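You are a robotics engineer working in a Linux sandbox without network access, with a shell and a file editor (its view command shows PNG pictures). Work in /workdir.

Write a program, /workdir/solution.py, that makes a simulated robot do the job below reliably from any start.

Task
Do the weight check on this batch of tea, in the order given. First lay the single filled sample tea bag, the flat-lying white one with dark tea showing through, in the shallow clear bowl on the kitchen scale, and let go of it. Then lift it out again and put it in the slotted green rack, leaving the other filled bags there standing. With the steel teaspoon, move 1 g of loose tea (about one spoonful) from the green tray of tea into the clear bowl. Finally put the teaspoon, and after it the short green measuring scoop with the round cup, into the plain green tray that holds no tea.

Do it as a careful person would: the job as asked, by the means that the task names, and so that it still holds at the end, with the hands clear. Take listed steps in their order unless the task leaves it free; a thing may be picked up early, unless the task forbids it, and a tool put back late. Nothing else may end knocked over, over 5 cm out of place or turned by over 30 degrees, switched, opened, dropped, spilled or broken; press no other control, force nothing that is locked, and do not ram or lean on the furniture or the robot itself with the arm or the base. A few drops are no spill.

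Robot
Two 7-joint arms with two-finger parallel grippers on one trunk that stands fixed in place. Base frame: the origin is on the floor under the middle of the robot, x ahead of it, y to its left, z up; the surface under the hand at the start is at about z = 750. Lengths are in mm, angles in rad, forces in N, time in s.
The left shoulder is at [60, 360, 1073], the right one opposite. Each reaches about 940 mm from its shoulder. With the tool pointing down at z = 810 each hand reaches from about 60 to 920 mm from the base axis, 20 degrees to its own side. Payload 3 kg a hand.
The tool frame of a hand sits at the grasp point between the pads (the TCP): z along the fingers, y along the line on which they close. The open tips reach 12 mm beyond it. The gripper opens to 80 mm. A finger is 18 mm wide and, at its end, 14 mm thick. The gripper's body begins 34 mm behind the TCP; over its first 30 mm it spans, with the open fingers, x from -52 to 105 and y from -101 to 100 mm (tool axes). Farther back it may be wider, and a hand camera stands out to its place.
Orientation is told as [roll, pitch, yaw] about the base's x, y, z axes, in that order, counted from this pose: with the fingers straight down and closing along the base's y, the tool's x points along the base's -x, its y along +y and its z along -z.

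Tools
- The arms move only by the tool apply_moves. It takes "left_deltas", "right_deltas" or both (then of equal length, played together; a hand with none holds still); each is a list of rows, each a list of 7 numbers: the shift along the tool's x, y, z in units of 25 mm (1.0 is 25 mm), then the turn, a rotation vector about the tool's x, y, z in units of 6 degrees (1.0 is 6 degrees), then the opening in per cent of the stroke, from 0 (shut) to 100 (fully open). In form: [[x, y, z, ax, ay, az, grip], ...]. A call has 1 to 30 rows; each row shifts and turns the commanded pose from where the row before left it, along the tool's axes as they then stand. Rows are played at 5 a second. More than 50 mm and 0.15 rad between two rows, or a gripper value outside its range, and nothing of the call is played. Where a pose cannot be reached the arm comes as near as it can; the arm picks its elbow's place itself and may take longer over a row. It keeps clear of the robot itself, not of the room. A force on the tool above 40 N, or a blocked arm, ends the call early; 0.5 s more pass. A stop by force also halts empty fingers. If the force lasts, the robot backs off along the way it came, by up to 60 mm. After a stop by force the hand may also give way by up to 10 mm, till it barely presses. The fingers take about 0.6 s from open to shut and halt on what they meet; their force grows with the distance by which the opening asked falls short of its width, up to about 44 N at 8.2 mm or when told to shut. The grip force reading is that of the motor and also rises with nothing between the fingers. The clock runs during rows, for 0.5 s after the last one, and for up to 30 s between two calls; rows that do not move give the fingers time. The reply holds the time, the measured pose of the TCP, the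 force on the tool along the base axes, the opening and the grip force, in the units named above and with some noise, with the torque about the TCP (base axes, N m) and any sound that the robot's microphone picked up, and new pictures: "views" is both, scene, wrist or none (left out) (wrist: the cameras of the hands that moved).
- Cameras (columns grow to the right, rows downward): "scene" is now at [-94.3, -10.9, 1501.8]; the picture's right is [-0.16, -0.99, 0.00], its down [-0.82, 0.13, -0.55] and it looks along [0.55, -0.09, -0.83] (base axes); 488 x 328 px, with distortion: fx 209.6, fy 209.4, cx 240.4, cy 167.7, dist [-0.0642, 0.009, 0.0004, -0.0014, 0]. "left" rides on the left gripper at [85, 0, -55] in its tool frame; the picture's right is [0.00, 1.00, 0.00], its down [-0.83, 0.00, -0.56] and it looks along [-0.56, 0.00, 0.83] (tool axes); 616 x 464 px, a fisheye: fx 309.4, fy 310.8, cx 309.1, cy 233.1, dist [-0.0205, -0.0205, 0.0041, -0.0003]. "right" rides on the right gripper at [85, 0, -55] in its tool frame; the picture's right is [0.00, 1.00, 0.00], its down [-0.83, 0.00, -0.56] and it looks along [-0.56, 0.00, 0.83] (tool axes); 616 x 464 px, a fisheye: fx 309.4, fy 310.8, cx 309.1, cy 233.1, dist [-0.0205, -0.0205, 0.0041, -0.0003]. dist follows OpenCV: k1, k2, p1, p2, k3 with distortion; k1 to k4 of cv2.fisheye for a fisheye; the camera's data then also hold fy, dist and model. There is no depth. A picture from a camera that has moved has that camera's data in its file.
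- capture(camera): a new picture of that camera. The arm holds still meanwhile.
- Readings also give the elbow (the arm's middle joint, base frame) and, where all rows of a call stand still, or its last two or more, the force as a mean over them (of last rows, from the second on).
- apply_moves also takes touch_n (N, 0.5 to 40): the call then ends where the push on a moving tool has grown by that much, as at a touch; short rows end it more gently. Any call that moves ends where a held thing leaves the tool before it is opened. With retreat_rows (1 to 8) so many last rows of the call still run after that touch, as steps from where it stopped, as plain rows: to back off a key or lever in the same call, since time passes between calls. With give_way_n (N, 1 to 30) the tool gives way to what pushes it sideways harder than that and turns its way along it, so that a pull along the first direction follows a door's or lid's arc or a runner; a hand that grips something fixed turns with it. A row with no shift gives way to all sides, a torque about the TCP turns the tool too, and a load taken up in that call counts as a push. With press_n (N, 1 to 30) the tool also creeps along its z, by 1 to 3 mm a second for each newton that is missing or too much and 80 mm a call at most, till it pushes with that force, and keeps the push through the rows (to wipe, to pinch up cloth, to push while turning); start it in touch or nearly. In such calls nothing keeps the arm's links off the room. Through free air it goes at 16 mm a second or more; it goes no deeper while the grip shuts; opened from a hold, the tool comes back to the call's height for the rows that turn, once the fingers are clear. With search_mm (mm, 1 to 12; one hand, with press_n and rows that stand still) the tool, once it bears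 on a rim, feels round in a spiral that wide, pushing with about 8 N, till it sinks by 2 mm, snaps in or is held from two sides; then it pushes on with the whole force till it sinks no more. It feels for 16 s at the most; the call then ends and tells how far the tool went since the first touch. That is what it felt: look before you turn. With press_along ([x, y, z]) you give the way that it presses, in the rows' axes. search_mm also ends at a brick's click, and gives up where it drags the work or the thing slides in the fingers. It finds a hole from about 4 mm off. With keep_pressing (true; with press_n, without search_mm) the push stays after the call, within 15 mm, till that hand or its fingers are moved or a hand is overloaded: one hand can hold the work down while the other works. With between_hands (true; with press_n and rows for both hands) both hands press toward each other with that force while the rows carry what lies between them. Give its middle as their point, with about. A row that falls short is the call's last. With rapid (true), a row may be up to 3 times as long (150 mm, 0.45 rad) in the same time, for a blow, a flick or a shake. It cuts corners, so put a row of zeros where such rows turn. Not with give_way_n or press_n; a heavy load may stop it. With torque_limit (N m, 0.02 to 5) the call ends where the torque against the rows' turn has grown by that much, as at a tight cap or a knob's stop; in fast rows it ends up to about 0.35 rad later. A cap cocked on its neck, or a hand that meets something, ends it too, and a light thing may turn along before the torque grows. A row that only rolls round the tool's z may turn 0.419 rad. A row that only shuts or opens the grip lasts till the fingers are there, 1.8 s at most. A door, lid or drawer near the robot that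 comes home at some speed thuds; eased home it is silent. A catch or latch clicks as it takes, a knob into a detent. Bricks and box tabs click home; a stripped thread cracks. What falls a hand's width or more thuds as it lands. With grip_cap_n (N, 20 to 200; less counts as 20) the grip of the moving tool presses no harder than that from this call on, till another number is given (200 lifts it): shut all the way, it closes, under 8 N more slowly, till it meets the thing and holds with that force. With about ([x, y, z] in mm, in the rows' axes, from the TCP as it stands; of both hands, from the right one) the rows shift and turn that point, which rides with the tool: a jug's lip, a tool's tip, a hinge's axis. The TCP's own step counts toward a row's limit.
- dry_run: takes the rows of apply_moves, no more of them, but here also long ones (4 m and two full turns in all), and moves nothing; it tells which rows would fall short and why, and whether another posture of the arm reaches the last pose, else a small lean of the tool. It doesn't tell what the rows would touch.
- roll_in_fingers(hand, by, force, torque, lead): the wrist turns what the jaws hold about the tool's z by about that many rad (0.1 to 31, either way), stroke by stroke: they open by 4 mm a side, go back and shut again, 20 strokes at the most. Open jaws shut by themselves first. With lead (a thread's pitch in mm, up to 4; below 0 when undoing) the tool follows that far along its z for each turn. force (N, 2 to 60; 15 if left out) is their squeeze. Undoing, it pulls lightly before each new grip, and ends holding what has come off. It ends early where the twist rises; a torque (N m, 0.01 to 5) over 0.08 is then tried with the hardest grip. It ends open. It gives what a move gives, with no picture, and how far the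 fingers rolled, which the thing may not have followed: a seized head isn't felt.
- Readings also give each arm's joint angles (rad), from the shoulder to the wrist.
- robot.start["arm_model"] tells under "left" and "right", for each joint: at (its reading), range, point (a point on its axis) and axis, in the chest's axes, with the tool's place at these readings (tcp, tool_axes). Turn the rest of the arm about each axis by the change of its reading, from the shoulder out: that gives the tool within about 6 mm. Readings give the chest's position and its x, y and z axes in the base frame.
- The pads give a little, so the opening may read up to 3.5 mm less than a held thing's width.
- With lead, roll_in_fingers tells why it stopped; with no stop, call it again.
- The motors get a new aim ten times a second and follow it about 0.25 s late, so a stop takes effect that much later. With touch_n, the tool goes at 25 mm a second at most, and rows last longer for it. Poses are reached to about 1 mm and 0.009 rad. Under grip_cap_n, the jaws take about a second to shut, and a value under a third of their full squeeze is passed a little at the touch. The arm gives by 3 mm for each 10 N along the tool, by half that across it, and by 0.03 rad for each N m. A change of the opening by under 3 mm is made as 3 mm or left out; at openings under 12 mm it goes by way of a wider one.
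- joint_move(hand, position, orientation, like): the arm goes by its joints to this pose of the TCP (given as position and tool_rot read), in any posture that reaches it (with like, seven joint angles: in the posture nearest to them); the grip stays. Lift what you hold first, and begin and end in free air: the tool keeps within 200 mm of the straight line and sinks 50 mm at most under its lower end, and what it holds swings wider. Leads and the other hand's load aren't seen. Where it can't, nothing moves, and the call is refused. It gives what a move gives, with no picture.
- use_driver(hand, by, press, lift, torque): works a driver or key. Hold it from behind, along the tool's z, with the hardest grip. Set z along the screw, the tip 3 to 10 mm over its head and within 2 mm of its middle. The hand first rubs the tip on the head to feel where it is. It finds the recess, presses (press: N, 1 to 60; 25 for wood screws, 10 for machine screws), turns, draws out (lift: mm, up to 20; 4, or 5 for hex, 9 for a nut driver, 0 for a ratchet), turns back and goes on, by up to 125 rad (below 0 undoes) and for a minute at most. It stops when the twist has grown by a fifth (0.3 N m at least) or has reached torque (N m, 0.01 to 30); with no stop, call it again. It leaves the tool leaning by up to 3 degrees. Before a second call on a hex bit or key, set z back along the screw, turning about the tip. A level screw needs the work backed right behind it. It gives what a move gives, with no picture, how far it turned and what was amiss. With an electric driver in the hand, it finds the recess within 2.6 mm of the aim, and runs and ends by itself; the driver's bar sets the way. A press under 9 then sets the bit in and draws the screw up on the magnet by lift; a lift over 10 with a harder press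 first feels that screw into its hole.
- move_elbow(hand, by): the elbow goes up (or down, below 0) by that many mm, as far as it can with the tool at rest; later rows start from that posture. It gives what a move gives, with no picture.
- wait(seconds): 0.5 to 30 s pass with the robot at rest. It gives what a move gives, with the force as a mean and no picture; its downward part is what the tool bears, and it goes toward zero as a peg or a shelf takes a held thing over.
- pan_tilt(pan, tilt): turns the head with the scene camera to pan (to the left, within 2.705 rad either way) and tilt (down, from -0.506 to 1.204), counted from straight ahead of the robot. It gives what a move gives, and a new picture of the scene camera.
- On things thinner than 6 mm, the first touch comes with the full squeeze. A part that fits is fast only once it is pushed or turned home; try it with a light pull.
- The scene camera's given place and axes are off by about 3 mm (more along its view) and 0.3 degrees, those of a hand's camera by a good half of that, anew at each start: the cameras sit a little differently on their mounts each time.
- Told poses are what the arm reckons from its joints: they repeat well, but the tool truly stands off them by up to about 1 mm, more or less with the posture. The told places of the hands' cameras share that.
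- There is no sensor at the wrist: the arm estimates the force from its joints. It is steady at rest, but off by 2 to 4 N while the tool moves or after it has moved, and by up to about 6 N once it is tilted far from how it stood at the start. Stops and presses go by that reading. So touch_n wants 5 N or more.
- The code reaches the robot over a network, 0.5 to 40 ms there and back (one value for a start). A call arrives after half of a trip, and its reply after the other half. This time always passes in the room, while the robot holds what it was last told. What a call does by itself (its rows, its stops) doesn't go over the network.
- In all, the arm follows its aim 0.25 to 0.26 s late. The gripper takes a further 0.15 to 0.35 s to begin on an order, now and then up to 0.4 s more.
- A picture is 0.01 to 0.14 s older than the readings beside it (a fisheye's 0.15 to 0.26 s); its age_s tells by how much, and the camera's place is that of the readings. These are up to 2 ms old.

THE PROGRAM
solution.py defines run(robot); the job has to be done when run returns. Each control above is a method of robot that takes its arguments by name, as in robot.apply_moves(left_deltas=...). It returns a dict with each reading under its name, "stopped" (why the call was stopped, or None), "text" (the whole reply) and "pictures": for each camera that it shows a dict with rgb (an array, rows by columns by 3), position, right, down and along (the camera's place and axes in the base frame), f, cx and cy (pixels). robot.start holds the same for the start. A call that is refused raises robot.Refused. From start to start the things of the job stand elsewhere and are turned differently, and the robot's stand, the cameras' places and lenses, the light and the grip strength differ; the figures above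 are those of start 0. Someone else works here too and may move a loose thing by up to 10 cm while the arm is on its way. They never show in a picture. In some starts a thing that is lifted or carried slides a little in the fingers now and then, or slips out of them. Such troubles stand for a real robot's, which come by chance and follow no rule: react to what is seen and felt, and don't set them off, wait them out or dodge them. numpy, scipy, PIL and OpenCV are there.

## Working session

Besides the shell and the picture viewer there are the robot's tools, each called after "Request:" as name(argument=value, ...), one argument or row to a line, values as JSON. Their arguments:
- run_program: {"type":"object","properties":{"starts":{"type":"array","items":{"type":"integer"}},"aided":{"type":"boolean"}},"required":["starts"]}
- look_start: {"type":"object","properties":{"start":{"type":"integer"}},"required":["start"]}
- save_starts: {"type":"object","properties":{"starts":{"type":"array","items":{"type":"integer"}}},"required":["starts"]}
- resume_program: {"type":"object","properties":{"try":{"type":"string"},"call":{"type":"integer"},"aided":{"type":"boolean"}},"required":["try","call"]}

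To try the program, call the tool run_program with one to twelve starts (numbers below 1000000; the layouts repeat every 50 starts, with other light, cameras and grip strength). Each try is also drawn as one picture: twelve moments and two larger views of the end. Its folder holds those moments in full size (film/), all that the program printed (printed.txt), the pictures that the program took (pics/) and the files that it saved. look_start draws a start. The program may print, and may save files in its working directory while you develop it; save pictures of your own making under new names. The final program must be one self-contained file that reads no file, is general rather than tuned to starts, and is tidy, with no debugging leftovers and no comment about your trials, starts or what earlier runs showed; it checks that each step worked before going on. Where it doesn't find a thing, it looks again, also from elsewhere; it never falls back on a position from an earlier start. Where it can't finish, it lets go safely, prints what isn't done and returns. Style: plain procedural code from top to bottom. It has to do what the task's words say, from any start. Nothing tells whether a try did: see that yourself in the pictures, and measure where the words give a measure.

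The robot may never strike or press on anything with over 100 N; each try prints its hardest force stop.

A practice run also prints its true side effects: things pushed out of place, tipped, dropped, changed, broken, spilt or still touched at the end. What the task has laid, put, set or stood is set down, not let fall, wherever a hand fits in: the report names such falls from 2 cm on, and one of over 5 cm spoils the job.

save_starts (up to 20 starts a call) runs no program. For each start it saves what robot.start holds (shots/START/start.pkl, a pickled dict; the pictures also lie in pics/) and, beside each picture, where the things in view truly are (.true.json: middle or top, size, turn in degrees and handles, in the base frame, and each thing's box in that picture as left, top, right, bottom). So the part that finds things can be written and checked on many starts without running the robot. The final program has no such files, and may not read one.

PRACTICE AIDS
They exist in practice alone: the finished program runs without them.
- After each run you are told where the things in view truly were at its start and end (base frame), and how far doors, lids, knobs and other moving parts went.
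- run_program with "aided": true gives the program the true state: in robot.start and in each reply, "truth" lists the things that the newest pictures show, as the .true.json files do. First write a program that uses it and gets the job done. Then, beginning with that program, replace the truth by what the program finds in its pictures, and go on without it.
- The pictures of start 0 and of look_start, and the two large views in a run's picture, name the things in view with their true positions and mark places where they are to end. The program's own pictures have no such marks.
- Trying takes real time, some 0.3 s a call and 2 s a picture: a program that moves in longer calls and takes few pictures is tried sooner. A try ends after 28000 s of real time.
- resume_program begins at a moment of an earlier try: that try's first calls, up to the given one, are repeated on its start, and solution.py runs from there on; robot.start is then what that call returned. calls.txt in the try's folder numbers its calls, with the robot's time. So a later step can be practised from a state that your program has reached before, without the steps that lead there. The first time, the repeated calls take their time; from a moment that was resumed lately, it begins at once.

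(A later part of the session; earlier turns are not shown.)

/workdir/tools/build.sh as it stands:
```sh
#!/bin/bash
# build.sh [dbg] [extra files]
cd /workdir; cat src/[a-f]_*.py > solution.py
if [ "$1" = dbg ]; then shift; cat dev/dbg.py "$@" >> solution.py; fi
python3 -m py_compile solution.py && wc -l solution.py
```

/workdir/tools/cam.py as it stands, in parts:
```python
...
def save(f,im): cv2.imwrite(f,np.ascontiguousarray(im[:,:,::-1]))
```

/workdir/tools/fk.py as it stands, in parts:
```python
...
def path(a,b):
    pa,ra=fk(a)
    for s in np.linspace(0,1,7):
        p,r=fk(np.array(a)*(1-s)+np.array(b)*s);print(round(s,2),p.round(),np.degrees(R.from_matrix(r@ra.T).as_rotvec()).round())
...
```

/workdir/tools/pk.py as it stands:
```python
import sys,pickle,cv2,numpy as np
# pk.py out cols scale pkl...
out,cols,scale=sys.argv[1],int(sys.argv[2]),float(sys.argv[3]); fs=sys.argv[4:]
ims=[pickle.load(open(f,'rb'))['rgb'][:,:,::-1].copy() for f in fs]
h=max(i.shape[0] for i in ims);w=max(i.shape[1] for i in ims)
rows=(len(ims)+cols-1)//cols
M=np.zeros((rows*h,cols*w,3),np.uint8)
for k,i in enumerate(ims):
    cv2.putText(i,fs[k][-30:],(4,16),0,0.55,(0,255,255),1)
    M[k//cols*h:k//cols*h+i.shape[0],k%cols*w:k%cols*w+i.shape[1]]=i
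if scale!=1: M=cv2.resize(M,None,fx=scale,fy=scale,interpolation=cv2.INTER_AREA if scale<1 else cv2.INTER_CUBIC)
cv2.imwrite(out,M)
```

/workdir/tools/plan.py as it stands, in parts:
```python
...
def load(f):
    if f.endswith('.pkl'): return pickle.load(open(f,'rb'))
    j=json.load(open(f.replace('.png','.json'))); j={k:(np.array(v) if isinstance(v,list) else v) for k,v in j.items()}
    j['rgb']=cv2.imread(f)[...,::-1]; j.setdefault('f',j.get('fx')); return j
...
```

Request:
resume_program(
  try="085_start38",
  call=186,
  aided=true,
)

```text
start 38: the program ran to its end; ended at 725 s after 283 calls; force stops 0; side effects: none; picture: runs/086_start38/film.png
truly, at the start (base frame, mm): sample tea bag middle [490.0, 17.0, 757.0], turned -90.0 degrees; weighing bowl middle [629.0, -364.0, 801.0], turned -90.0 degrees; slotted rack middle [701.0, 215.0, 781.0], turned -90.0 degrees; teaspoon middle [432.0, -128.0, 757.0], turned 74.0 degrees; tea tray middle [702.0, -180.0, 780.0], turned -88.0 degrees; bright green tray middle [691.0, -14.0, 780.0], turned -87.0 degrees; measuring scoop middle [444.0, -301.0, 763.0], turned -152.0 degrees; filled tea bag middle [603.0, 123.0, 825.0], turned -89.0 degrees; filled tea bag middle [623.0, 124.0, 825.0], turned -90.0 degrees; filled tea bag middle [640.0, 123.0, 824.0], turned -89.0 degrees; filled tea bag middle [610.0, 200.0, 825.0], turned -89.0 degrees; filled tea bag middle [627.0, 199.0, 826.0], turned -91.0 degrees; filled tea bag middle [657.0, 122.0, 826.0], turned -90.0 degrees; filled tea bag middle [647.0, 199.0, 824.0], turned -89.0 degrees; filled tea bag middle [678.0, 123.0, 825.0], turned -91.0 degrees; filled tea bag middle [665.0, 197.0, 825.0], turned -89.0 degrees
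truly, at the end (base frame, mm): sample tea bag middle [540.0, 169.0, 781.0]; weighing bowl middle [630.0, -364.0, 801.0], turned -90.0 degrees; slotted rack middle [701.0, 215.0, 781.0], turned -90.0 degrees; teaspoon middle [721.0, -37.0, 761.0], turned 3.0 degrees; tea tray middle [702.0, -180.0, 780.0], turned -88.0 degrees; bright green tray middle [691.0, -14.0, 780.0], turned -87.0 degrees; measuring scoop middle [611.0, -26.0, 767.0], turned -122.0 degrees; power button middle [545.0, -331.0, 772.0], slid to -0.0 (shut 0.0, open 2.0); tare button middle [539.0, -351.0, 772.0], slid to -0.0 (shut 0.0, open 2.0); kitchen scale middle [606.0, -358.0, 766.0], turned -105.0 degrees; empty tea bag middle [577.0, -506.0, 758.0]; empty tea bag middle [587.0, -516.0, 757.0]; empty tea bag middle [666.0, -515.0, 797.0]; pink basket middle [647.0, -512.0, 786.0], turned -91.0 degrees; bag bundle middle [695.0, -514.0, 798.0], turned -91.0 degrees; filled tea bag middle [617.0, 274.0, 826.0], turned -89.0 degrees
truly, parts that move: tare button slides from 0 (shut) to 2 (open) mm: -0 at the start, -0 to -0 on the way, -0 at the end; power button slides from 0 (shut) to 2 (open) mm: -0 at the start, -0 to -0 on the way, -0 at the end
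tea in the bowl: about 1.18 g
```

```bash
cd /workdir; grep -vE "choose_|change_posture|pour|weigh" runs/086_start38/log.txt | cut -c1-190 | sed -n 4,30p; python3 tools/pk.py view/a.png 3 0.8 runs/085_start87/p01[123]*.pkl runs/085_start87/p019*.pkl runs/085_start87/p02[23]*.pkl
```

```text
 307.7   spot pic spoon [ 527.7 -211.6  750.     1.1] 130 -> ([ 512.2 -324.5  750.    11.7] -0.21) p4 err [ 121.2 -115.5   16.7] tilt 176
 321.1   survey ['spoon'] -> None {'tea tray': [698.0, -181.0, 750.0, 2.0], 'plain tray': [691.0, -13.0, 750.0, 3.0], 'rack': [541.0, 212.0, 750.0, 0.0], 'basket': [646.0, -512.0, 750.0, -1.
 328.0   spot pic spoon [ 390.5 -210.4  750.     3.5] 130 -> ([ 390.4 -210.2  750.    -4. ] 0.10) p10 err [-0.6 -1.2  1. ] tilt 176
 334.1   roll_of_spoon -> 180 tilt 176
 339.2      spot pic spoon [ 390.4 -210.2  750.    -4. ] 120 -> ([ 394.6 -210.6  750.    -8.5] -0.19) p12 err [ 3.6 -1.6 -3.5] tilt 176
 341.7      spot pic spoon [ 390.4 -210.2  750.    -4. ] 130 -> ([ 390.6 -210.   750.    -4.2] 0.13) p13 err [-0.4 -1.   0.8] tilt 176
 344.8      spot pic spoon [ 390.6 -210.   750.    -4.2] 120 -> ([ 395.  -210.1  750.    -7.5] -0.18) p14 err [ 4.  -1.1 -2.5] tilt 176
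 344.8     approach spoon .. -> grip([-35.   0.  22.] spin 0 lean 0 roll 22) hand [ 356.4 -208.1  827.7   -4.3   -0.1   21.9] open 21.8 f 0 elbow [ 132. -318. 1389.]
 357.1    pick_up spoon .. -> None hand [ 425.7 -208.7  830.6   -3.8    0.    22.3] open 1.6 f 33 elbow [ 161. -300. 1378.]
 361.4      move [array([ 414.9, -167.1,  779. ,    0. ,   -0.1,  -22.4])] -> stopped in row 6 (right hand): the force on the tool changed by as muc hand [ 415.1 -166.7  781.1   -0.3   -0.2 
 364.2     set_down [ 414.9 -167.1  779.     0.    -0.1  -22.4] -> None hand [ 415.  -167.2  825.8    0.2   -0.2  -22.3] open 17.6 f 0 elbow [ 139. -227. 1361.]
 364.2    park_spoon -> None 
 364.2   turn_spoon_over -> None 
 367.1   spot pic spoon [ 450.1 -182.3  750.    -0.3] 130 -> ([ 448.1 -164.5  750.    10.6] 0.32) p15 err [-0.9 -0.5 -0.4] tilt 5
 372.0   roll_of_spoon -> 0 tilt 5
 383.5     spot pic spoon [ 448.1 -164.5  750.    10.6] 120 -> ([ 448.  -164.6  750.    10.5] 0.19) p17 err [-1.  -0.6 -0.5] tilt 5
 383.5    approach spoon .. -> grip([-15.   0.  16.] spin 180 lean 20 roll 0) hand [ 433.7 -167.4  821.5  190.3   19.9   -0.1] open 26.2 f 0 elbow [ 169. -224. 1349.]
 389.5    move [array([ 433.3, -167.3,  758. ,  190.5,   20. ,    0. ])] -> stopped in row 12 (right hand): the force on the tool changed by as mu hand [ 432.8 -166.6  764.5  190.3   19.9   
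 394.4   pick_up spoon .. -> None hand [ 453.8 -166.5  825.9  190.3   19.9    0. ] open 6.1 f 34 elbow [ 183. -247. 1354.]
 397.6   measure_spoon -> [-0.7  0.2  4.2] p18 truetilt 5 mytilt 0.1 open 6.0
 412.9   dig 0 77 -> None 
 518.8   measure_spoon -> [-4.6 18.8  0.7] p28 truetilt 16 mytilt 18.5 open 5.5
 523.0     move [array([ 437.6, -181.1,  766.6,  180. ,   34.9,    0. ])] -> stopped in row 6 (right hand): the force on the tool changed by as muc hand [ 438.3 -181.3  768.5  179.8   35.   
 525.8    set_down [ 437.6 -181.1  766.6  180.    34.9    0. ] -> None hand [ 438.3 -180.9  813.   179.9   34.9   -0.2] open 17.6 f 0 elbow [ 208. -331. 1363.]
 525.8   park_spoon -> None 
 533.1   spot pic spoon [ 450.6 -182.7  750.    -0.2] 130 -> ([ 450.9 -183.8  750.    -1.4] 0.34) p29 err [-0.1 -0.8 -1.4] tilt 18
 539.2   roll_of_spoon -> 18 tilt 18
```

View /workdir/view/a.png

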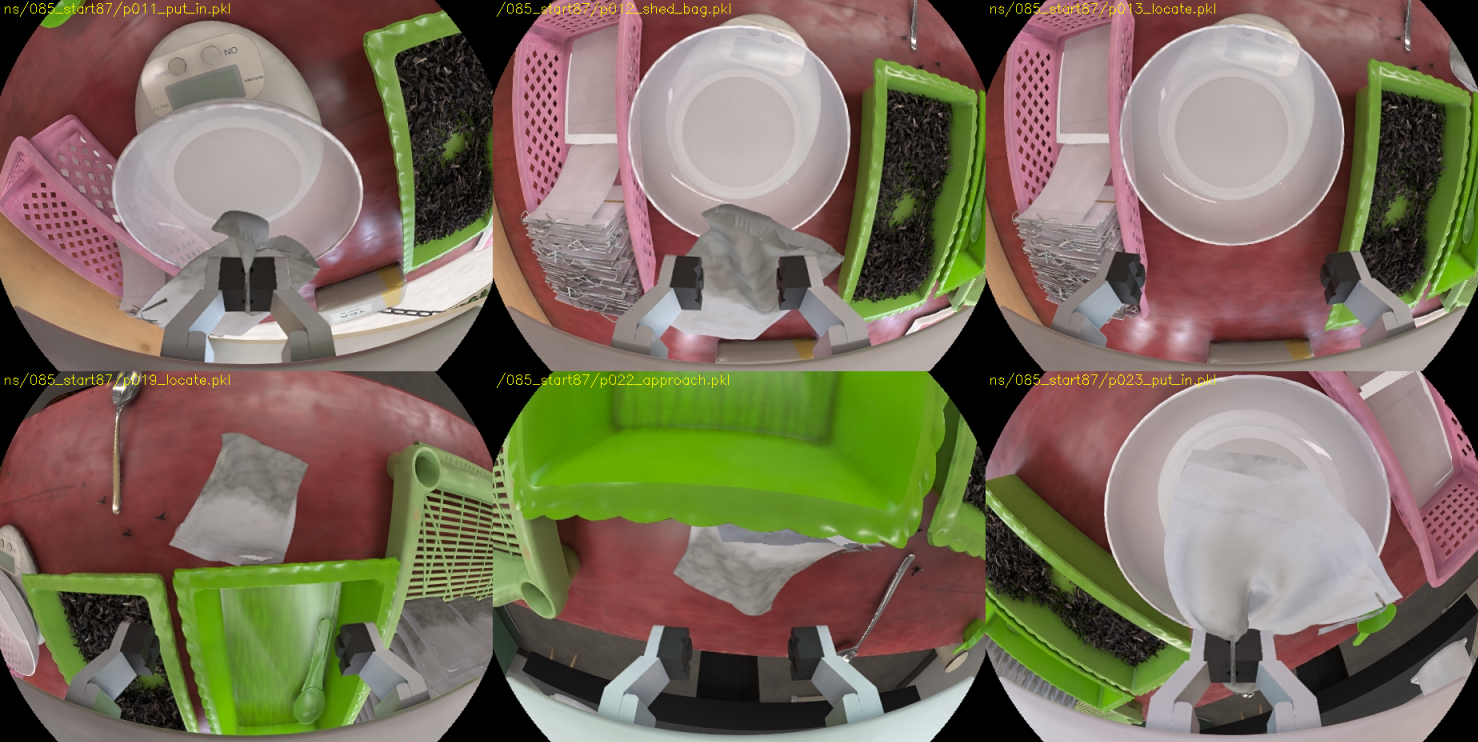

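```bash
cd /workdir; tools/build.sh; awk 'length>120' solution.py; cp solution.py dev/solution_clean_v3.py
```

```text
1306 solution.py
```

Request:
run_program(
  starts=[40,41,42,43,44,45,46,47,48,49],
)

```text
start 40: the program ran to its end; ended at 391 s after 243 calls; force stops 0; side effects: none; picture: runs/087_start40/film.png
truly, at the start (base frame, mm): sample tea bag middle [590.0, 67.0, 757.0], turned -90.0 degrees; weighing bowl middle [729.0, -314.0, 801.0], turned -90.0 degrees; slotted rack middle [801.0, 265.0, 781.0], turned -90.0 degrees; teaspoon middle [533.0, -118.0, 757.0], turned -78.0 degrees; tea tray middle [802.0, -130.0, 780.0], turned -88.0 degrees; bright green tray middle [791.0, 36.0, 780.0], turned -87.0 degrees; measuring scoop middle [540.0, -256.0, 763.0], turned -9.0 degrees; tare button middle [639.0, -301.0, 772.0], slid to -0.0 (shut 0.0, open 2.0); power button middle [645.0, -281.0, 772.0], slid to -0.0 (shut 0.0, open 2.0); filled tea bag middle [703.0, 173.0, 825.0], turned -89.0 degrees; filled tea bag middle [710.0, 250.0, 825.0], turned -89.0 degrees; filled tea bag middle [723.0, 174.0, 825.0], turned -90.0 degrees; filled tea bag middle [727.0, 249.0, 826.0], turned -91.0 degrees; kitchen scale middle [706.0, -308.0, 766.0], turned -105.0 degrees; filled tea bag middle [740.0, 173.0, 824.0], turned -89.0 degrees; empty tea bag middle [676.0, -452.0, 756.0]
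truly, at the end (base frame, mm): sample tea bag middle [640.0, 204.0, 782.0]; weighing bowl middle [729.0, -314.0, 801.0], turned -90.0 degrees; slotted rack middle [801.0, 266.0, 781.0], turned -90.0 degrees; teaspoon middle [790.0, 9.0, 761.0], turned 3.0 degrees; tea tray middle [802.0, -130.0, 780.0], turned -88.0 degrees; bright green tray middle [791.0, 36.0, 780.0], turned -87.0 degrees; measuring scoop middle [722.0, 43.0, 767.0], turned 56.0 degrees; tare button middle [639.0, -301.0, 772.0], slid to -0.0 (shut 0.0, open 2.0); power button middle [645.0, -281.0, 772.0], slid to -0.0 (shut 0.0, open 2.0); kitchen scale middle [706.0, -308.0, 766.0], turned -105.0 degrees; empty tea bag middle [676.0, -452.0, 756.0]; empty tea bag middle [677.0, -456.0, 758.0]; empty tea bag middle [687.0, -466.0, 757.0]; pink basket middle [747.0, -462.0, 786.0], turned -91.0 degrees; empty tea bag middle [766.0, -465.0, 797.0]; bag bundle middle [795.0, -464.0, 798.0], turned -91.0 degrees
truly, parts that move: tare button slides from 0 (shut) to 2 (open) mm: -0 at the start, -0 to -0 on the way, -0 at the end; power button slides from 0 (shut) to 2 (open) mm: -0 at the start, -0 to -0 on the way, -0 at the end
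tea in the bowl: about 1.01 g
done

start 41: the program ran to its end; ended at 355 s after 221 calls; force stops 0; side effects: none; picture: runs/087_start41/film.png
truly, at the start (base frame, mm): sample tea bag middle [590.0, 17.0, 757.0], turned -90.0 degrees; weighing bowl middle [729.0, -364.0, 801.0], turned -90.0 degrees; slotted rack middle [801.0, 215.0, 781.0], turned -90.0 degrees; teaspoon middle [531.0, -262.0, 757.0], turned 125.0 degrees; tea tray middle [802.0, -180.0, 780.0], turned -89.0 degrees; bright green tray middle [791.0, -14.0, 780.0], turned -87.0 degrees; measuring scoop middle [523.0, -460.0, 763.0], turned 96.0 degrees; filled tea bag middle [703.0, 123.0, 825.0], turned -89.0 degrees; filled tea bag middle [710.0, 199.0, 825.0], turned -89.0 degrees; filled tea bag middle [723.0, 123.0, 825.0], turned -90.0 degrees; filled tea bag middle [727.0, 198.0, 826.0], turned -91.0 degrees; filled tea bag middle [740.0, 123.0, 824.0], turned -89.0 degrees; filled tea bag middle [748.0, 199.0, 824.0], turned -89.0 degrees; filled tea bag middle [757.0, 122.0, 826.0], turned -90.0 degrees; filled tea bag middle [765.0, 197.0, 825.0], turned -89.0 degrees; filled tea bag middle [717.0, 274.0, 826.0], turned -89.0 degrees
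truly, at the end (base frame, mm): sample tea bag middle [638.0, 171.0, 781.0]; weighing bowl middle [729.0, -364.0, 801.0], turned -90.0 degrees; slotted rack middle [801.0, 215.0, 781.0], turned -90.0 degrees; teaspoon middle [820.0, -39.0, 761.0], turned 4.0 degrees; tea tray middle [802.0, -180.0, 780.0], turned -89.0 degrees; bright green tray middle [791.0, -14.0, 780.0], turned -87.0 degrees; measuring scoop middle [713.0, -17.0, 767.0], turned -171.0 degrees; tare button middle [639.0, -351.0, 772.0], slid to -0.0 (shut 0.0, open 2.0); power button middle [645.0, -331.0, 772.0], slid to -0.0 (shut 0.0, open 2.0); kitchen scale middle [706.0, -358.0, 766.0], turned -105.0 degrees; empty tea bag middle [677.0, -507.0, 758.0]; empty tea bag middle [687.0, -516.0, 757.0]; pink basket middle [747.0, -513.0, 786.0], turned -91.0 degrees; empty tea bag middle [766.0, -516.0, 797.0]
truly, parts that move: tare button slides from 0 (shut) to 2 (open) mm: -0 at the start, -0 to -0 on the way, -0 at the end; power button slides from 0 (shut) to 2 (open) mm: -0 at the start, -0 to -0 on the way, -0 at the end
tea in the bowl: about 1.01 g
done

start 42: the program ran to its end; ended at 755 s after 464 calls; force stops 0; side effects: none; picture: runs/087_start42/film.png
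truly, at the start (base frame, mm): sample tea bag middle [490.0, 117.0, 757.0], turned -90.0 degrees; weighing bowl middle [629.0, -264.0, 801.0], turned -90.0 degrees; slotted rack middle [701.0, 315.0, 781.0], turned -90.0 degrees; teaspoon middle [442.0, -15.0, 757.0], turned 67.0 degrees; tea tray middle [702.0, -80.0, 780.0], turned -89.0 degrees; bright green tray middle [691.0, 86.0, 780.0], turned -87.0 degrees; measuring scoop middle [424.0, -355.0, 763.0], turned 59.0 degrees; filled tea bag middle [603.0, 223.0, 825.0], turned -89.0 degrees; filled tea bag middle [623.0, 223.0, 825.0], turned -90.0 degrees; filled tea bag middle [640.0, 223.0, 824.0], turned -89.0 degrees; filled tea bag middle [657.0, 222.0, 826.0], turned -90.0 degrees; filled tea bag middle [610.0, 299.0, 825.0], turned -89.0 degrees; filled tea bag middle [627.0, 299.0, 826.0], turned -91.0 degrees; filled tea bag middle [678.0, 223.0, 825.0], turned -91.0 degrees; filled tea bag middle [648.0, 299.0, 824.0], turned -89.0 degrees; tare button middle [539.0, -251.0, 772.0], slid to -0.0 (shut 0.0, open 2.0)
truly, at the end (base frame, mm): sample tea bag middle [540.0, 264.0, 781.0]; weighing bowl middle [629.0, -264.0, 801.0], turned -90.0 degrees; slotted rack middle [701.0, 315.0, 781.0], turned -90.0 degrees; teaspoon middle [717.0, 65.0, 761.0], turned 3.0 degrees; tea tray middle [702.0, -80.0, 780.0], turned -89.0 degrees; bright green tray middle [691.0, 86.0, 780.0], turned -87.0 degrees; measuring scoop middle [613.0, 95.0, 767.0], turned 110.0 degrees; tare button middle [539.0, -251.0, 772.0], slid to -0.0 (shut 0.0, open 2.0); power button middle [545.0, -231.0, 772.0], slid to -0.0 (shut 0.0, open 2.0); kitchen scale middle [606.0, -258.0, 766.0], turned -105.0 degrees;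 empty tea bag middle [576.0, -402.0, 756.0]; empty tea bag middle [577.0, -407.0, 758.0]; empty tea bag middle [587.0, -416.0, 757.0]; empty tea bag middle [666.0, -416.0, 797.0]; pink basket middle [647.0, -413.0, 786.0], turned -91.0 degrees; bag bundle middle [695.0, -414.0, 798.0], turned -91.0 degrees
truly, parts that move: tare button slides from 0 (shut) to 2 (open) mm: -0 at the start, -0 to -0 on the way, -0 at the end; power button slides from 0 (shut) to 2 (open) mm: -0 at the start, -0 to -0 on the way, -0 at the end
dose_tea: stopped in row 4 (right hand): the held thing left the tool; the commanded pose is now the measured one
tea in the bowl: about 0.92 g
done

start 43: the program ran to its end; ended at 380 s after 242 calls; force stops 0; side effects: none; picture: runs/087_start43/film.png
truly, at the start (base frame, mm): sample tea bag middle [540.0, 67.0, 757.0], turned -90.0 degrees; weighing bowl middle [679.0, -314.0, 801.0], turned -90.0 degrees; slotted rack middle [751.0, 265.0, 781.0], turned -90.0 degrees; teaspoon middle [509.0, -66.0, 757.0], turned 99.0 degrees; tea tray middle [752.0, -130.0, 780.0], turned -89.0 degrees; bright green tray middle [741.0, 36.0, 780.0], turned -87.0 degrees; measuring scoop middle [508.0, -256.0, 763.0], turned -100.0 degrees; filled tea bag middle [653.0, 173.0, 825.0], turned -89.0 degrees; filled tea bag middle [660.0, 249.0, 825.0], turned -89.0 degrees; filled tea bag middle [673.0, 173.0, 825.0], turned -90.0 degrees; filled tea bag middle [677.0, 248.0, 826.0], turned -91.0 degrees; filled tea bag middle [690.0, 173.0, 824.0], turned -89.0 degrees; filled tea bag middle [698.0, 249.0, 824.0], turned -89.0 degrees; filled tea bag middle [707.0, 172.0, 826.0], turned -90.0 degrees; filled tea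 bag middle [715.0, 247.0, 825.0], turned -89.0 degrees; filled tea bag middle [728.0, 173.0, 825.0], turned -91.0 degrees
truly, at the end (base frame, mm): sample tea bag middle [584.0, 225.0, 781.0]; weighing bowl middle [679.0, -314.0, 801.0], turned -90.0 degrees; slotted rack middle [751.0, 265.0, 781.0], turned -90.0 degrees; teaspoon middle [772.0, 12.0, 761.0], turned 3.0 degrees; tea tray middle [752.0, -130.0, 780.0], turned -89.0 degrees; bright green tray middle [741.0, 36.0, 780.0], turned -87.0 degrees; measuring scoop middle [663.0, 24.0, 767.0], turned -78.0 degrees; tare button middle [589.0, -301.0, 772.0], slid to -0.0 (shut 0.0, open 2.0); power button middle [595.0, -281.0, 772.0], slid to -0.0 (shut 0.0, open 2.0); kitchen scale middle [656.0, -308.0, 766.0], turned -105.0 degrees; empty tea bag middle [626.0, -452.0, 756.0]; empty tea bag middle [627.0, -457.0, 758.0]; empty tea bag middle [637.0, -466.0, 757.0]; pink basket middle [697.0, -463.0, 786.0], turned -91.0 degrees; empty tea bag middle [716.0, -466.0, 797.0]; bag bundle middle [745.0, -464.0, 798.0], turned -91.0 degrees
truly, parts that move: tare button slides from 0 (shut) to 2 (open) mm: -0 at the start, -0 to -0 on the way, -0 at the end; power button slides from 0 (shut) to 2 (open) mm: -0 at the start, -0 to -0 on the way, -0 at the end
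tea in the bowl: about 1.09 g
done

start 44: the program ran to its end; ended at 504 s after 308 calls; force stops 0; side effects: none; picture: runs/087_start44/film.png
truly, at the start (base frame, mm): sample tea bag middle [540.0, 67.0, 757.0], turned -90.0 degrees; weighing bowl middle [679.0, -314.0, 801.0], turned -90.0 degrees; slotted rack middle [751.0, 265.0, 781.0], turned -90.0 degrees; teaspoon middle [551.0, -125.0, 757.0], turned 81.0 degrees; tea tray middle [752.0, -130.0, 780.0], turned -89.0 degrees; bright green tray middle [741.0, 36.0, 780.0], turned -87.0 degrees; measuring scoop middle [475.0, -445.0, 763.0], turned -38.0 degrees; tare button middle [589.0, -301.0, 772.0], slid to -0.0 (shut 0.0, open 2.0); power button middle [595.0, -281.0, 772.0], slid to -0.0 (shut 0.0, open 2.0); kitchen scale middle [656.0, -308.0, 766.0], turned -105.0 degrees; empty tea bag middle [626.0, -452.0, 756.0]; empty tea bag middle [627.0, -457.0, 758.0]; empty tea bag middle [637.0, -466.0, 757.0]; empty tea bag middle [716.0, -466.0, 797.0]; pink basket middle [697.0, -463.0, 786.0], turned -91.0 degrees; bag bundle middle [745.0, -464.0, 798.0], turned -91.0 degrees
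truly, at the end (base frame, mm): sample tea bag middle [590.0, 216.0, 781.0]; weighing bowl middle [679.0, -314.0, 801.0], turned -90.0 degrees; slotted rack middle [751.0, 265.0, 781.0], turned -90.0 degrees; teaspoon middle [767.0, 12.0, 761.0], turned 3.0 degrees; tea tray middle [752.0, -130.0, 780.0], turned -89.0 degrees; bright green tray middle [741.0, 36.0, 780.0], turned -87.0 degrees; measuring scoop middle [672.0, 45.0, 767.0], turned 41.0 degrees; tare button middle [589.0, -301.0, 772.0], slid to -0.0 (shut 0.0, open 2.0); power button middle [595.0, -281.0, 772.0], slid to -0.0 (shut 0.0, open 2.0); kitchen scale middle [656.0, -308.0, 766.0], turned -105.0 degrees; empty tea bag middle [627.0, -457.0, 758.0]; empty tea bag middle [637.0, -466.0, 757.0]; pink basket middle [697.0, -463.0, 786.0], turned -91.0 degrees; empty tea bag middle [716.0, -466.0, 797.0]; bag bundle middle [745.0, -464.0, 798.0], turned -91.0 degrees; filled tea bag middle [667.0, 324.0, 826.0], turned -89.0 degrees
truly, parts that move: tare button slides from 0 (shut) to 2 (open) mm: -0 at the start, -0 to -0 on the way, -0 at the end; power button slides from 0 (shut) to 2 (open) mm: -0 at the start, -0 to -0 on the way, -0 at the end
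tea in the bowl: about 1.09 g
done

start 45: the program ran to its end; ended at 665 s after 405 calls; force stops 0; side effects: none; picture: runs/087_start45/film.png
truly, at the start (base frame, mm): sample tea bag middle [490.0, 67.0, 757.0], turned -90.0 degrees; weighing bowl middle [629.0, -314.0, 801.0], turned -90.0 degrees; slotted rack middle [701.0, 265.0, 781.0], turned -90.0 degrees; teaspoon middle [455.0, -86.0, 757.0], turned 123.0 degrees; tea tray middle [702.0, -130.0, 780.0], turned -88.0 degrees; bright green tray middle [691.0, 36.0, 780.0], turned -87.0 degrees; measuring scoop middle [429.0, -465.0, 763.0], turned -76.0 degrees; tare button middle [539.0, -301.0, 772.0], slid to -0.0 (shut 0.0, open 2.0); power button middle [545.0, -281.0, 772.0], slid to -0.0 (shut 0.0, open 2.0); empty tea bag middle [666.0, -465.0, 797.0]; filled tea bag middle [657.0, 172.0, 826.0], turned -90.0 degrees; filled tea bag middle [640.0, 173.0, 824.0], turned -89.0 degrees; filled tea bag middle [623.0, 174.0, 825.0], turned -90.0 degrees; empty tea bag middle [577.0, -456.0, 758.0]; empty tea bag middle [576.0, -452.0, 756.0]; filled tea bag middle [678.0, 173.0, 825.0], turned -91.0 degrees
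truly, at the end (base frame, mm): sample tea bag middle [536.0, 221.0, 781.0]; weighing bowl middle [629.0, -314.0, 801.0], turned -90.0 degrees; slotted rack middle [701.0, 265.0, 781.0], turned -90.0 degrees; teaspoon middle [723.0, 8.0, 761.0], turned 4.0 degrees; tea tray middle [702.0, -130.0, 780.0], turned -88.0 degrees; bright green tray middle [691.0, 36.0, 780.0], turned -87.0 degrees; measuring scoop middle [617.0, 29.0, 767.0], turned -15.0 degrees; tare button middle [539.0, -301.0, 772.0], slid to -0.0 (shut 0.0, open 2.0); power button middle [545.0, -281.0, 772.0], slid to -0.0 (shut 0.0, open 2.0); kitchen scale middle [606.0, -308.0, 766.0], turned -105.0 degrees; empty tea bag middle [576.0, -452.0, 756.0]; empty tea bag middle [577.0, -456.0, 758.0]; empty tea bag middle [587.0, -466.0, 757.0]; empty tea bag middle [666.0, -465.0, 797.0]; pink basket middle [647.0, -462.0, 786.0], turned -91.0 degrees; bag bundle middle [695.0, -464.0, 798.0], turned -91.0 degrees
truly, parts that move: tare button slides from 0 (shut) to 2 (open) mm: -0 at the start, -0 to -0 on the way, -0 at the end; power button slides from 0 (shut) to 2 (open) mm: -0 at the start, -0 to -0 on the way, -0 at the end
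tea in the bowl: about 1.01 g
done

start 46: the program ran to its end; ended at 879 s after 585 calls; force stops 0; side effects: none; picture: runs/087_start46/film.png
truly, at the start (base frame, mm): sample tea bag middle [590.0, 17.0, 757.0], turned -90.0 degrees; weighing bowl middle [729.0, -364.0, 801.0], turned -90.0 degrees; slotted rack middle [801.0, 215.0, 781.0], turned -90.0 degrees; teaspoon middle [554.0, -168.0, 757.0], turned -174.0 degrees; tea tray middle [936.0, -260.0, 780.0], turned 1.0 degrees; bright green tray middle [791.0, -14.0, 780.0], turned -87.0 degrees; measuring scoop middle [527.0, -337.0, 763.0], turned 104.0 degrees; filled tea bag middle [703.0, 123.0, 825.0], turned -89.0 degrees; filled tea bag middle [723.0, 124.0, 825.0], turned -90.0 degrees; filled tea bag middle [710.0, 200.0, 825.0], turned -89.0 degrees; filled tea bag middle [740.0, 123.0, 824.0], turned -89.0 degrees; filled tea bag middle [727.0, 199.0, 826.0], turned -91.0 degrees; kitchen scale middle [706.0, -358.0, 766.0], turned -105.0 degrees; empty tea bag middle [676.0, -502.0, 756.0]; empty tea bag middle [677.0, -506.0, 758.0]; filled tea bag middle [757.0, 122.0, 826.0], turned -90.0 degrees
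truly, at the end (base frame, mm): sample tea bag middle [645.0, 167.0, 781.0]; weighing bowl middle [729.0, -364.0, 801.0], turned -90.0 degrees; slotted rack middle [801.0, 216.0, 781.0], turned -90.0 degrees; teaspoon middle [568.0, -141.0, 757.0], turned 0.0 degrees; tea tray middle [936.0, -260.0, 780.0], turned 1.0 degrees; bright green tray middle [791.0, -14.0, 780.0], turned -87.0 degrees; measuring scoop middle [527.0, -337.0, 763.0], turned 104.0 degrees; kitchen scale middle [706.0, -358.0, 766.0], turned -105.0 degrees; empty tea bag middle [677.0, -506.0, 758.0]; empty tea bag middle [687.0, -516.0, 757.0]; pink basket middle [747.0, -512.0, 786.0], turned -91.0 degrees; empty tea bag middle [766.0, -515.0, 797.0]
truly, parts that move: tare button slides from 0 (shut) to 2 (open) mm: -0 at the start, -0 to -0 on the way, -0 at the end; power button slides from 0 (shut) to 2 (open) mm: -0 at the start, -0 to -0 on the way, -0 at the end
dose_tea: the tea cannot be reached
dose_tea: the tea cannot be reached
dose_tea: the tea cannot be reached
dose_tea: the tea cannot be reached
dose_tea: the tea cannot be reached
dose_tea: the tea cannot be reached
dose_tea: the tea cannot be reached
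dose_tea: the tea cannot be reached
dose_tea: the tea cannot be reached
dose_tea: the tea cannot be reached
dose_tea: the tea cannot be reached
dose_tea: the tea cannot be reached
not done: spoon 1 g of tea into the bowl; put the teaspoon in the plain tray; put the scoop in the plain tray

start 47: the program ran to its end; ended at 492 s after 295 calls; force stops 0; side effects: none; picture: runs/087_start47/film.png
truly, at the start (base frame, mm): sample tea bag middle [540.0, 67.0, 757.0], turned -90.0 degrees; weighing bowl middle [679.0, -314.0, 801.0], turned -90.0 degrees; slotted rack middle [751.0, 265.0, 781.0], turned -90.0 degrees; teaspoon middle [497.0, -61.0, 757.0], turned -126.0 degrees; tea tray middle [752.0, -130.0, 780.0], turned -89.0 degrees; bright green tray middle [741.0, 36.0, 780.0], turned -87.0 degrees; measuring scoop middle [475.0, -239.0, 763.0], turned 125.0 degrees; tare button middle [589.0, -301.0, 772.0], slid to -0.0 (shut 0.0, open 2.0); power button middle [595.0, -281.0, 772.0], slid to -0.0 (shut 0.0, open 2.0); filled tea bag middle [653.0, 173.0, 825.0], turned -89.0 degrees; filled tea bag middle [673.0, 173.0, 825.0], turned -90.0 degrees; filled tea bag middle [660.0, 249.0, 825.0], turned -89.0 degrees; filled tea bag middle [690.0, 173.0, 824.0], turned -89.0 degrees; filled tea bag middle [677.0, 248.0, 826.0], turned -91.0 degrees; filled tea bag middle [707.0, 172.0, 826.0], turned -90.0 degrees; filled tea bag middle [698.0, 249.0, 824.0], turned -89.0 degrees
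truly, at the end (base frame, mm): sample tea bag middle [583.0, 221.0, 781.0]; weighing bowl middle [679.0, -315.0, 801.0], turned -90.0 degrees; slotted rack middle [751.0, 265.0, 781.0], turned -90.0 degrees; teaspoon middle [769.0, 12.0, 761.0], turned 3.0 degrees; tea tray middle [752.0, -130.0, 780.0], turned -89.0 degrees; bright green tray middle [741.0, 36.0, 780.0], turned -87.0 degrees; measuring scoop middle [670.0, 43.0, 767.0], turned 56.0 degrees; tare button middle [589.0, -301.0, 772.0], slid to -0.0 (shut 0.0, open 2.0); power button middle [595.0, -281.0, 772.0], slid to -0.0 (shut 0.0, open 2.0); kitchen scale middle [656.0, -308.0, 766.0], turned -105.0 degrees; empty tea bag middle [626.0, -452.0, 756.0]; empty tea bag middle [627.0, -457.0, 758.0]; empty tea bag middle [637.0, -466.0, 757.0]; pink basket middle [697.0, -463.0, 786.0], turned -91.0 degrees; empty tea bag middle [716.0, -466.0, 797.0]; bag bundle middle [745.0, -464.0, 798.0], turned -91.0 degrees
truly, parts that move: tare button slides from 0 (shut) to 2 (open) mm: -0 at the start, -0 to -0 on the way, -0 at the end; power button slides from 0 (shut) to 2 (open) mm: -0 at the start, -0 to -0 on the way, -0 at the end
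tea in the bowl: about 1.01 g
done

start 48: the program ran to its end; ended at 344 s after 221 calls; force stops 0; side effects: none; picture: runs/087_start48/film.png
truly, at the start (base frame, mm): sample tea bag middle [590.0, 117.0, 757.0], turned -90.0 degrees; weighing bowl middle [729.0, -264.0, 801.0], turned -90.0 degrees; slotted rack middle [801.0, 315.0, 781.0], turned -90.0 degrees; teaspoon middle [529.0, -18.0, 757.0], turned -92.0 degrees; tea tray middle [802.0, -80.0, 780.0], turned -89.0 degrees; bright green tray middle [791.0, 86.0, 780.0], turned -87.0 degrees; measuring scoop middle [539.0, -217.0, 763.0], turned 34.0 degrees; filled tea bag middle [703.0, 223.0, 825.0], turned -89.0 degrees; filled tea bag middle [723.0, 223.0, 825.0], turned -90.0 degrees; filled tea bag middle [710.0, 299.0, 825.0], turned -89.0 degrees; filled tea bag middle [740.0, 223.0, 824.0], turned -89.0 degrees; filled tea bag middle [727.0, 298.0, 826.0], turned -91.0 degrees; filled tea bag middle [757.0, 222.0, 826.0], turned -90.0 degrees; filled tea bag middle [748.0, 299.0, 824.0], turned -89.0 degrees; tare button middle [639.0, -251.0, 772.0], slid to -0.0 (shut 0.0, open 2.0); power button middle [645.0, -231.0, 772.0], slid to -0.0 (shut 0.0, open 2.0)
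truly, at the end (base frame, mm): sample tea bag middle [633.0, 255.0, 781.0]; weighing bowl middle [730.0, -263.0, 801.0], turned -91.0 degrees; slotted rack middle [801.0, 315.0, 781.0], turned -90.0 degrees; teaspoon middle [758.0, 57.0, 761.0], turned 4.0 degrees; tea tray middle [802.0, -80.0, 780.0], turned -89.0 degrees; bright green tray middle [791.0, 86.0, 780.0], turned -87.0 degrees; measuring scoop middle [724.0, 92.0, 767.0], turned 38.0 degrees; tare button middle [639.0, -251.0, 772.0], slid to -0.0 (shut 0.0, open 2.0); power button middle [645.0, -231.0, 772.0], slid to -0.0 (shut 0.0, open 2.0); empty tea bag middle [676.0, -402.0, 756.0]; empty tea bag middle [677.0, -407.0, 758.0]; kitchen scale middle [706.0, -258.0, 766.0], turned -105.0 degrees; empty tea bag middle [687.0, -416.0, 757.0]; pink basket middle [747.0, -413.0, 786.0], turned -91.0 degrees; empty tea bag middle [766.0, -416.0, 797.0]; bag bundle middle [795.0, -414.0, 798.0], turned -91.0 degrees
truly, parts that move: tare button slides from 0 (shut) to 2 (open) mm: -0 at the start, -0 to -0 on the way, -0 at the end; power button slides from 0 (shut) to 2 (open) mm: -0 at the start, -0 to -0 on the way, -0 at the end
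tea in the bowl: about 1.01 g
done

start 49: the program ran to its end; ended at 483 s after 286 calls; force stops 0; side effects: none; picture: runs/087_start49/film.png
truly, at the start (base frame, mm): sample tea bag middle [490.0, 67.0, 757.0], turned -90.0 degrees; weighing bowl middle [629.0, -314.0, 801.0], turned -90.0 degrees; slotted rack middle [701.0, 265.0, 781.0], turned -90.0 degrees; teaspoon middle [451.0, -134.0, 757.0], turned 30.0 degrees; tea tray middle [702.0, -130.0, 780.0], turned -88.0 degrees; bright green tray middle [691.0, 36.0, 780.0], turned -87.0 degrees; measuring scoop middle [436.0, -279.0, 763.0], turned -172.0 degrees; filled tea bag middle [603.0, 173.0, 825.0], turned -89.0 degrees; filled tea bag middle [623.0, 174.0, 825.0], turned -90.0 degrees; filled tea bag middle [640.0, 173.0, 824.0], turned -89.0 degrees; filled tea bag middle [657.0, 172.0, 826.0], turned -90.0 degrees; filled tea bag middle [678.0, 173.0, 825.0], turned -91.0 degrees; filled tea bag middle [695.0, 173.0, 825.0], turned -90.0 degrees; filled tea bag middle [610.0, 250.0, 825.0], turned -89.0 degrees; filled tea bag middle [627.0, 249.0, 826.0], turned -91.0 degrees; power button middle [545.0, -281.0, 772.0], slid to -0.0 (shut 0.0, open 2.0)
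truly, at the end (base frame, mm): sample tea bag middle [538.0, 224.0, 781.0]; weighing bowl middle [629.0, -314.0, 801.0], turned -90.0 degrees; slotted rack middle [701.0, 266.0, 781.0], turned -90.0 degrees; teaspoon middle [723.0, 13.0, 761.0], turned 3.0 degrees; tea tray middle [702.0, -130.0, 780.0], turned -88.0 degrees; bright green tray middle [691.0, 36.0, 780.0], turned -87.0 degrees; measuring scoop middle [610.0, 25.0, 767.0], turned -123.0 degrees; tare button middle [539.0, -301.0, 772.0], slid to -0.0 (shut 0.0, open 2.0); power button middle [545.0, -281.0, 772.0], slid to -0.0 (shut 0.0, open 2.0); kitchen scale middle [606.0, -308.0, 766.0], turned -105.0 degrees; empty tea bag middle [576.0, -452.0, 756.0]; empty tea bag middle [577.0, -456.0, 758.0]; empty tea bag middle [587.0, -466.0, 757.0]; empty tea bag middle [666.0, -465.0, 797.0]; pink basket middle [647.0, -462.0, 786.0], turned -91.0 degrees; bag bundle middle [695.0, -464.0, 798.0], turned -91.0 degrees
truly, parts that move: power button slides from 0 (shut) to 2 (open) mm: -0 at the start, -0 to -0 on the way, -0 at the end; tare button slides from 0 (shut) to 2 (open) mm: -0 at the start, -0 to -0 on the way, -0 at the end
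tea in the bowl: about 1.01 g
done
```

```bash
cd /workdir; python3 - <<'E'
from PIL import Image
import glob,os
fs=sorted(glob.glob('runs/087_start46/pics/*_right.png'),key=lambda f:int(os.path.basename(f).split('_')[0]))
print(len(fs))
pick=[fs[2],fs[3],fs[22],fs[23],fs[29],fs[30]]
W,H=616,464
im=Image.new('RGB',(W*3,H*2))
for i,f in enumerate(pick):
    im.paste(Image.open(f),((i%3)*W,(i//3)*H)); print(f)
im.save('view/a.png')
E
```

```text
125
runs/087_start46/pics/008_right.png
runs/087_start46/pics/011_right.png
runs/087_start46/pics/099_right.png
runs/087_start46/pics/102_right.png
runs/087_start46/pics/139_right.png
runs/087_start46/pics/143_right.png
```

View /workdir/view/a.png

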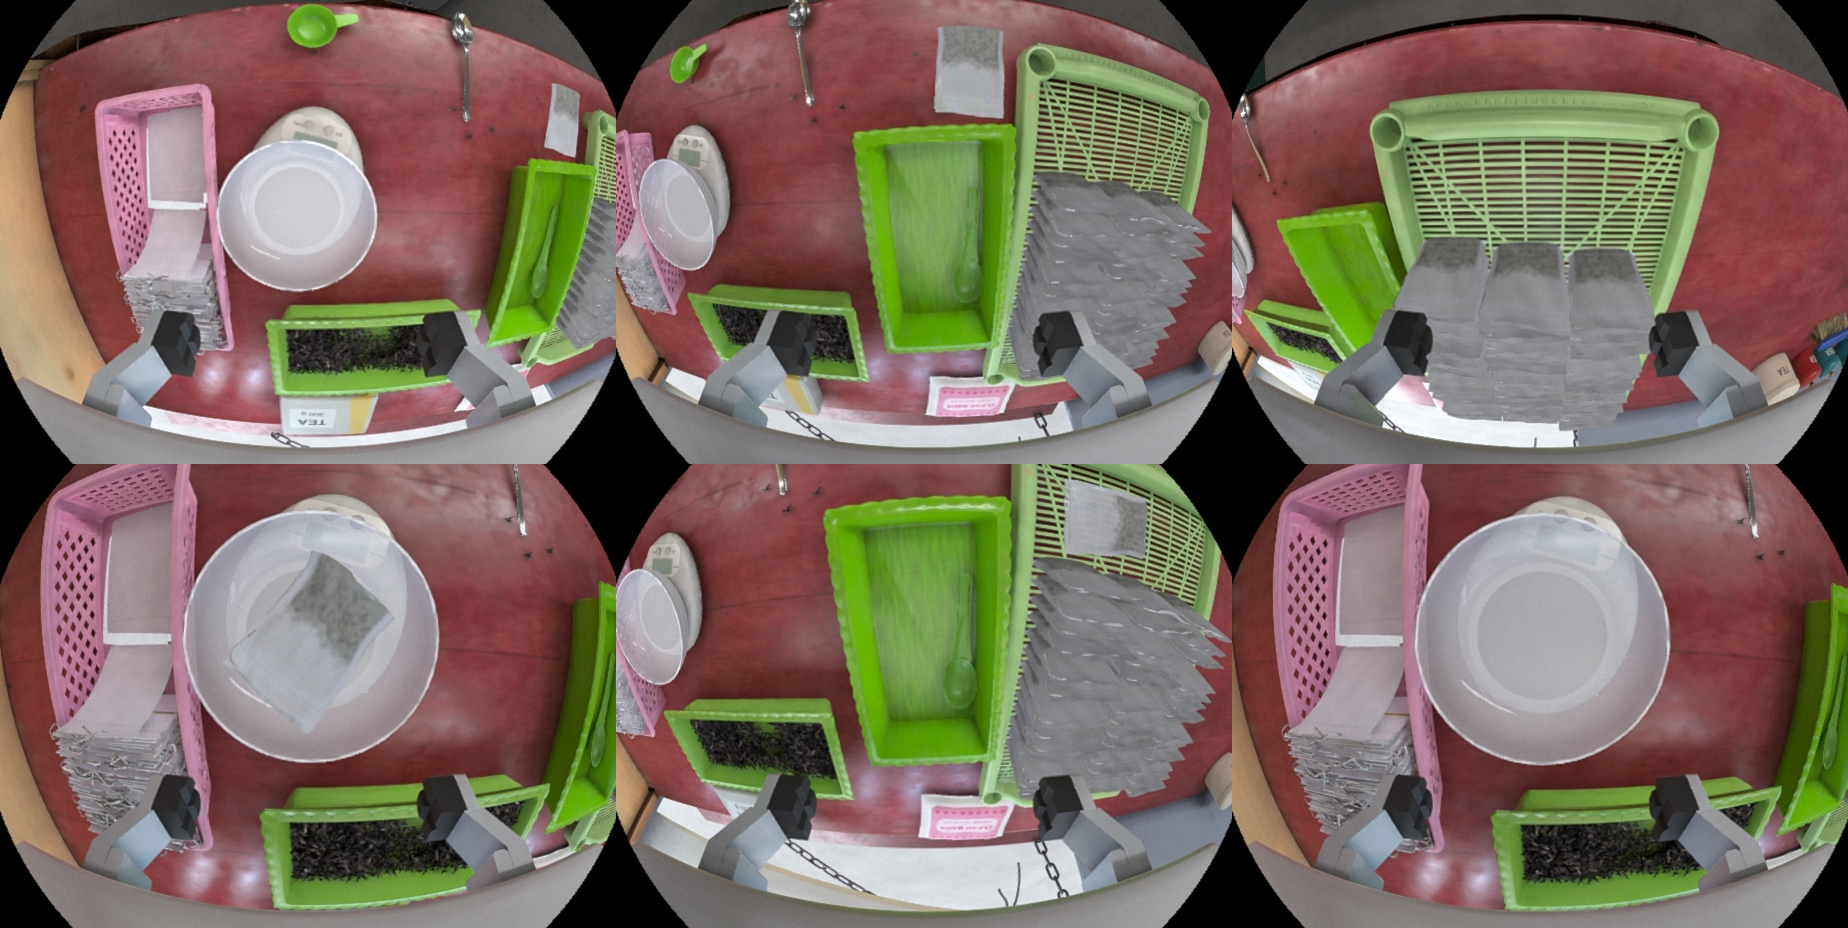

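```bash
cd /workdir; grep -E "tea tray \[|dig|pour|weigh" runs/078_start277/log.txt | cut -c1-150 | head -14; grep -o "tea tray middle[^;]*;" -m1 runs/0*_start27/printed.txt | head -2; python3 - <<'E'
import pickle,glob
p=pickle.load(open(sorted(glob.glob('/workdir/runs/078_start277/p*weigh*.pkl'))[0],'rb'))
for t in p['truth']:
    if 'tea' in t['name'] and 'bag' not in t['name']: print(t)
print(p['things'], p['hand'])
E
cat tools/em.py
```

```text
 194.3   spot pic tea tray [ 882.  -220.3  750.   -90. ] 130 -> ([ 878.7 -222.1  750.   -90. ] 0.27) p31 err [ -1.3  -3.1 180. ] tilt 0
 257.2   weigh_by_eye -> 0.0 clumps 0.0 p39
 267.7   dig 0 77 -> None 
 273.1   pour [ 662.2 -318.7  750. ] -60.00 26.0 -> None 
 276.0   weigh_by_eye -> 0.10528592 clumps 1.3 p40
 282.4   pour [ 688.2 -303.7  750. ] -60.00 38.525997 -> None 
 285.1   weigh_by_eye -> 0.1078194 clumps 1.3 p41
 293.3   pour [ 668.6 -297.7  750. ] -60.00 44.771263 -> None 
 296.2   weigh_by_eye -> 0.107756004 clumps 1.3 p42
 304.3   pour [ 662.2 -318.7  750. ] -60.00 51.01697 -> None 
 307.2   weigh_by_eye -> 0.10968821 clumps 1.3 p43
 314.8   pour [ 688.2 -303.7  750. ] -60.00 57.249153 -> None 
 317.4   weigh_by_eye -> 0.26215369 clumps 3.1 p44
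 325.1   pour [ 668.6 -297.7  750. ] -60.00 62.414078 -> None 
{'name': 'teaspoon', 'centre': [808.0, -247.0, 870.0], 'size': [140.0, 29.0, 14.0], 'yaw': -60.0, 'tilt': 8, 'foot_top_z': [853.0, 886.0], 'handles': [[798.0, -231.0, 867.0]]}
{'name': 'tea tray', 'centre': [880.0, -219.0, 780.0], 'size': [155.0, 289.0, 60.0], 'yaw': 0.0, 'tilt': 0, 'foot_top_z': [750.0, 810.0]}
{'plain tray': array([741.11847729,  36.52738607, 750.        ,   2.76776176]), 'rack': array([5.86677960e+02, 2.63270047e+02, 7.50000000e+02, 2.95388513e-02]), 'basket': array([ 695.79285995, -460.08503682,  750.        ,   -1.47778209]), 'bowl': array([ 678.59844504, -315.06757257,  750.        ,    0.        ]), 'scoop': array([ 461.50292417, -312.08113405,  750.        ,    4.28482119]), 'tea tray': array([ 878.74958253, -222.12076718,  750.        ,  -90.02044112]), 'bag': array([588.38317941, 217.19265086, 776.        ,  93.0042038 ])} [ 8.00000000e+02 -2.34800000e+02  8.76200000e+02  1.20321137e+02
  2.76738615e+01  2.86478898e-01]
import sys; sys.path.insert(0,'/workdir')
import solution as S
from solution import *
np.set_printoptions(precision=0,suppress=True,linewidth=200)
base={'tea tray':[752,-80,750,1],'plain tray':[741,86,750,3],'rack':[588,315,750,0],'basket':[697,-412,750,-1],'bowl':[679,-264,750,0]}
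S.cheapest=lambda job,o: min(o,key=lambda x:x[0]) if o else None
S.hover=lambda job: None
def P(job,place,yaw,tilt,dwell=0): job.out=(place-job.things['tea tray'][:3],yaw,spoon_hand(job,place+UP*80,yaw,tilt))
S.pour=P
for dx,dy,cross in [(x,y,0) for x in(-50,0,50) for y in (0,-100)]+[(0,-50,1)]:
  for droop in (-5,0,10,25):
    th={k:np.array(v,float)+[dx,dy,0,0] for k,v in base.items()}
    if cross: th['tea tray']=np.array([880,-219,750,-90.])
    job=SimpleNamespace(things=th,grip=SPOON_GRIP,droop=droop,tip=in_tool(SPOON_GRIP,(SPOON_TIP-[-15,0,7])@turn(0,droop).T+[-15,0,7]))
    b=[spoon_hand(job,th['bowl'][:3]+turn(spoon_yaw(job))@[-5,y,80],spoon_yaw(job),64) for y in(-16,14)]
    try: S.empty_spoon(job); o=job.out
    except Mishap as m: o=[m]
    print(dx,dy,cross,droop,*o,'bowl',[(round(stretch(h)),int(h[5]),int(np.linalg.norm((drawn_in(h)-h)[:3]))) for h in b])
```

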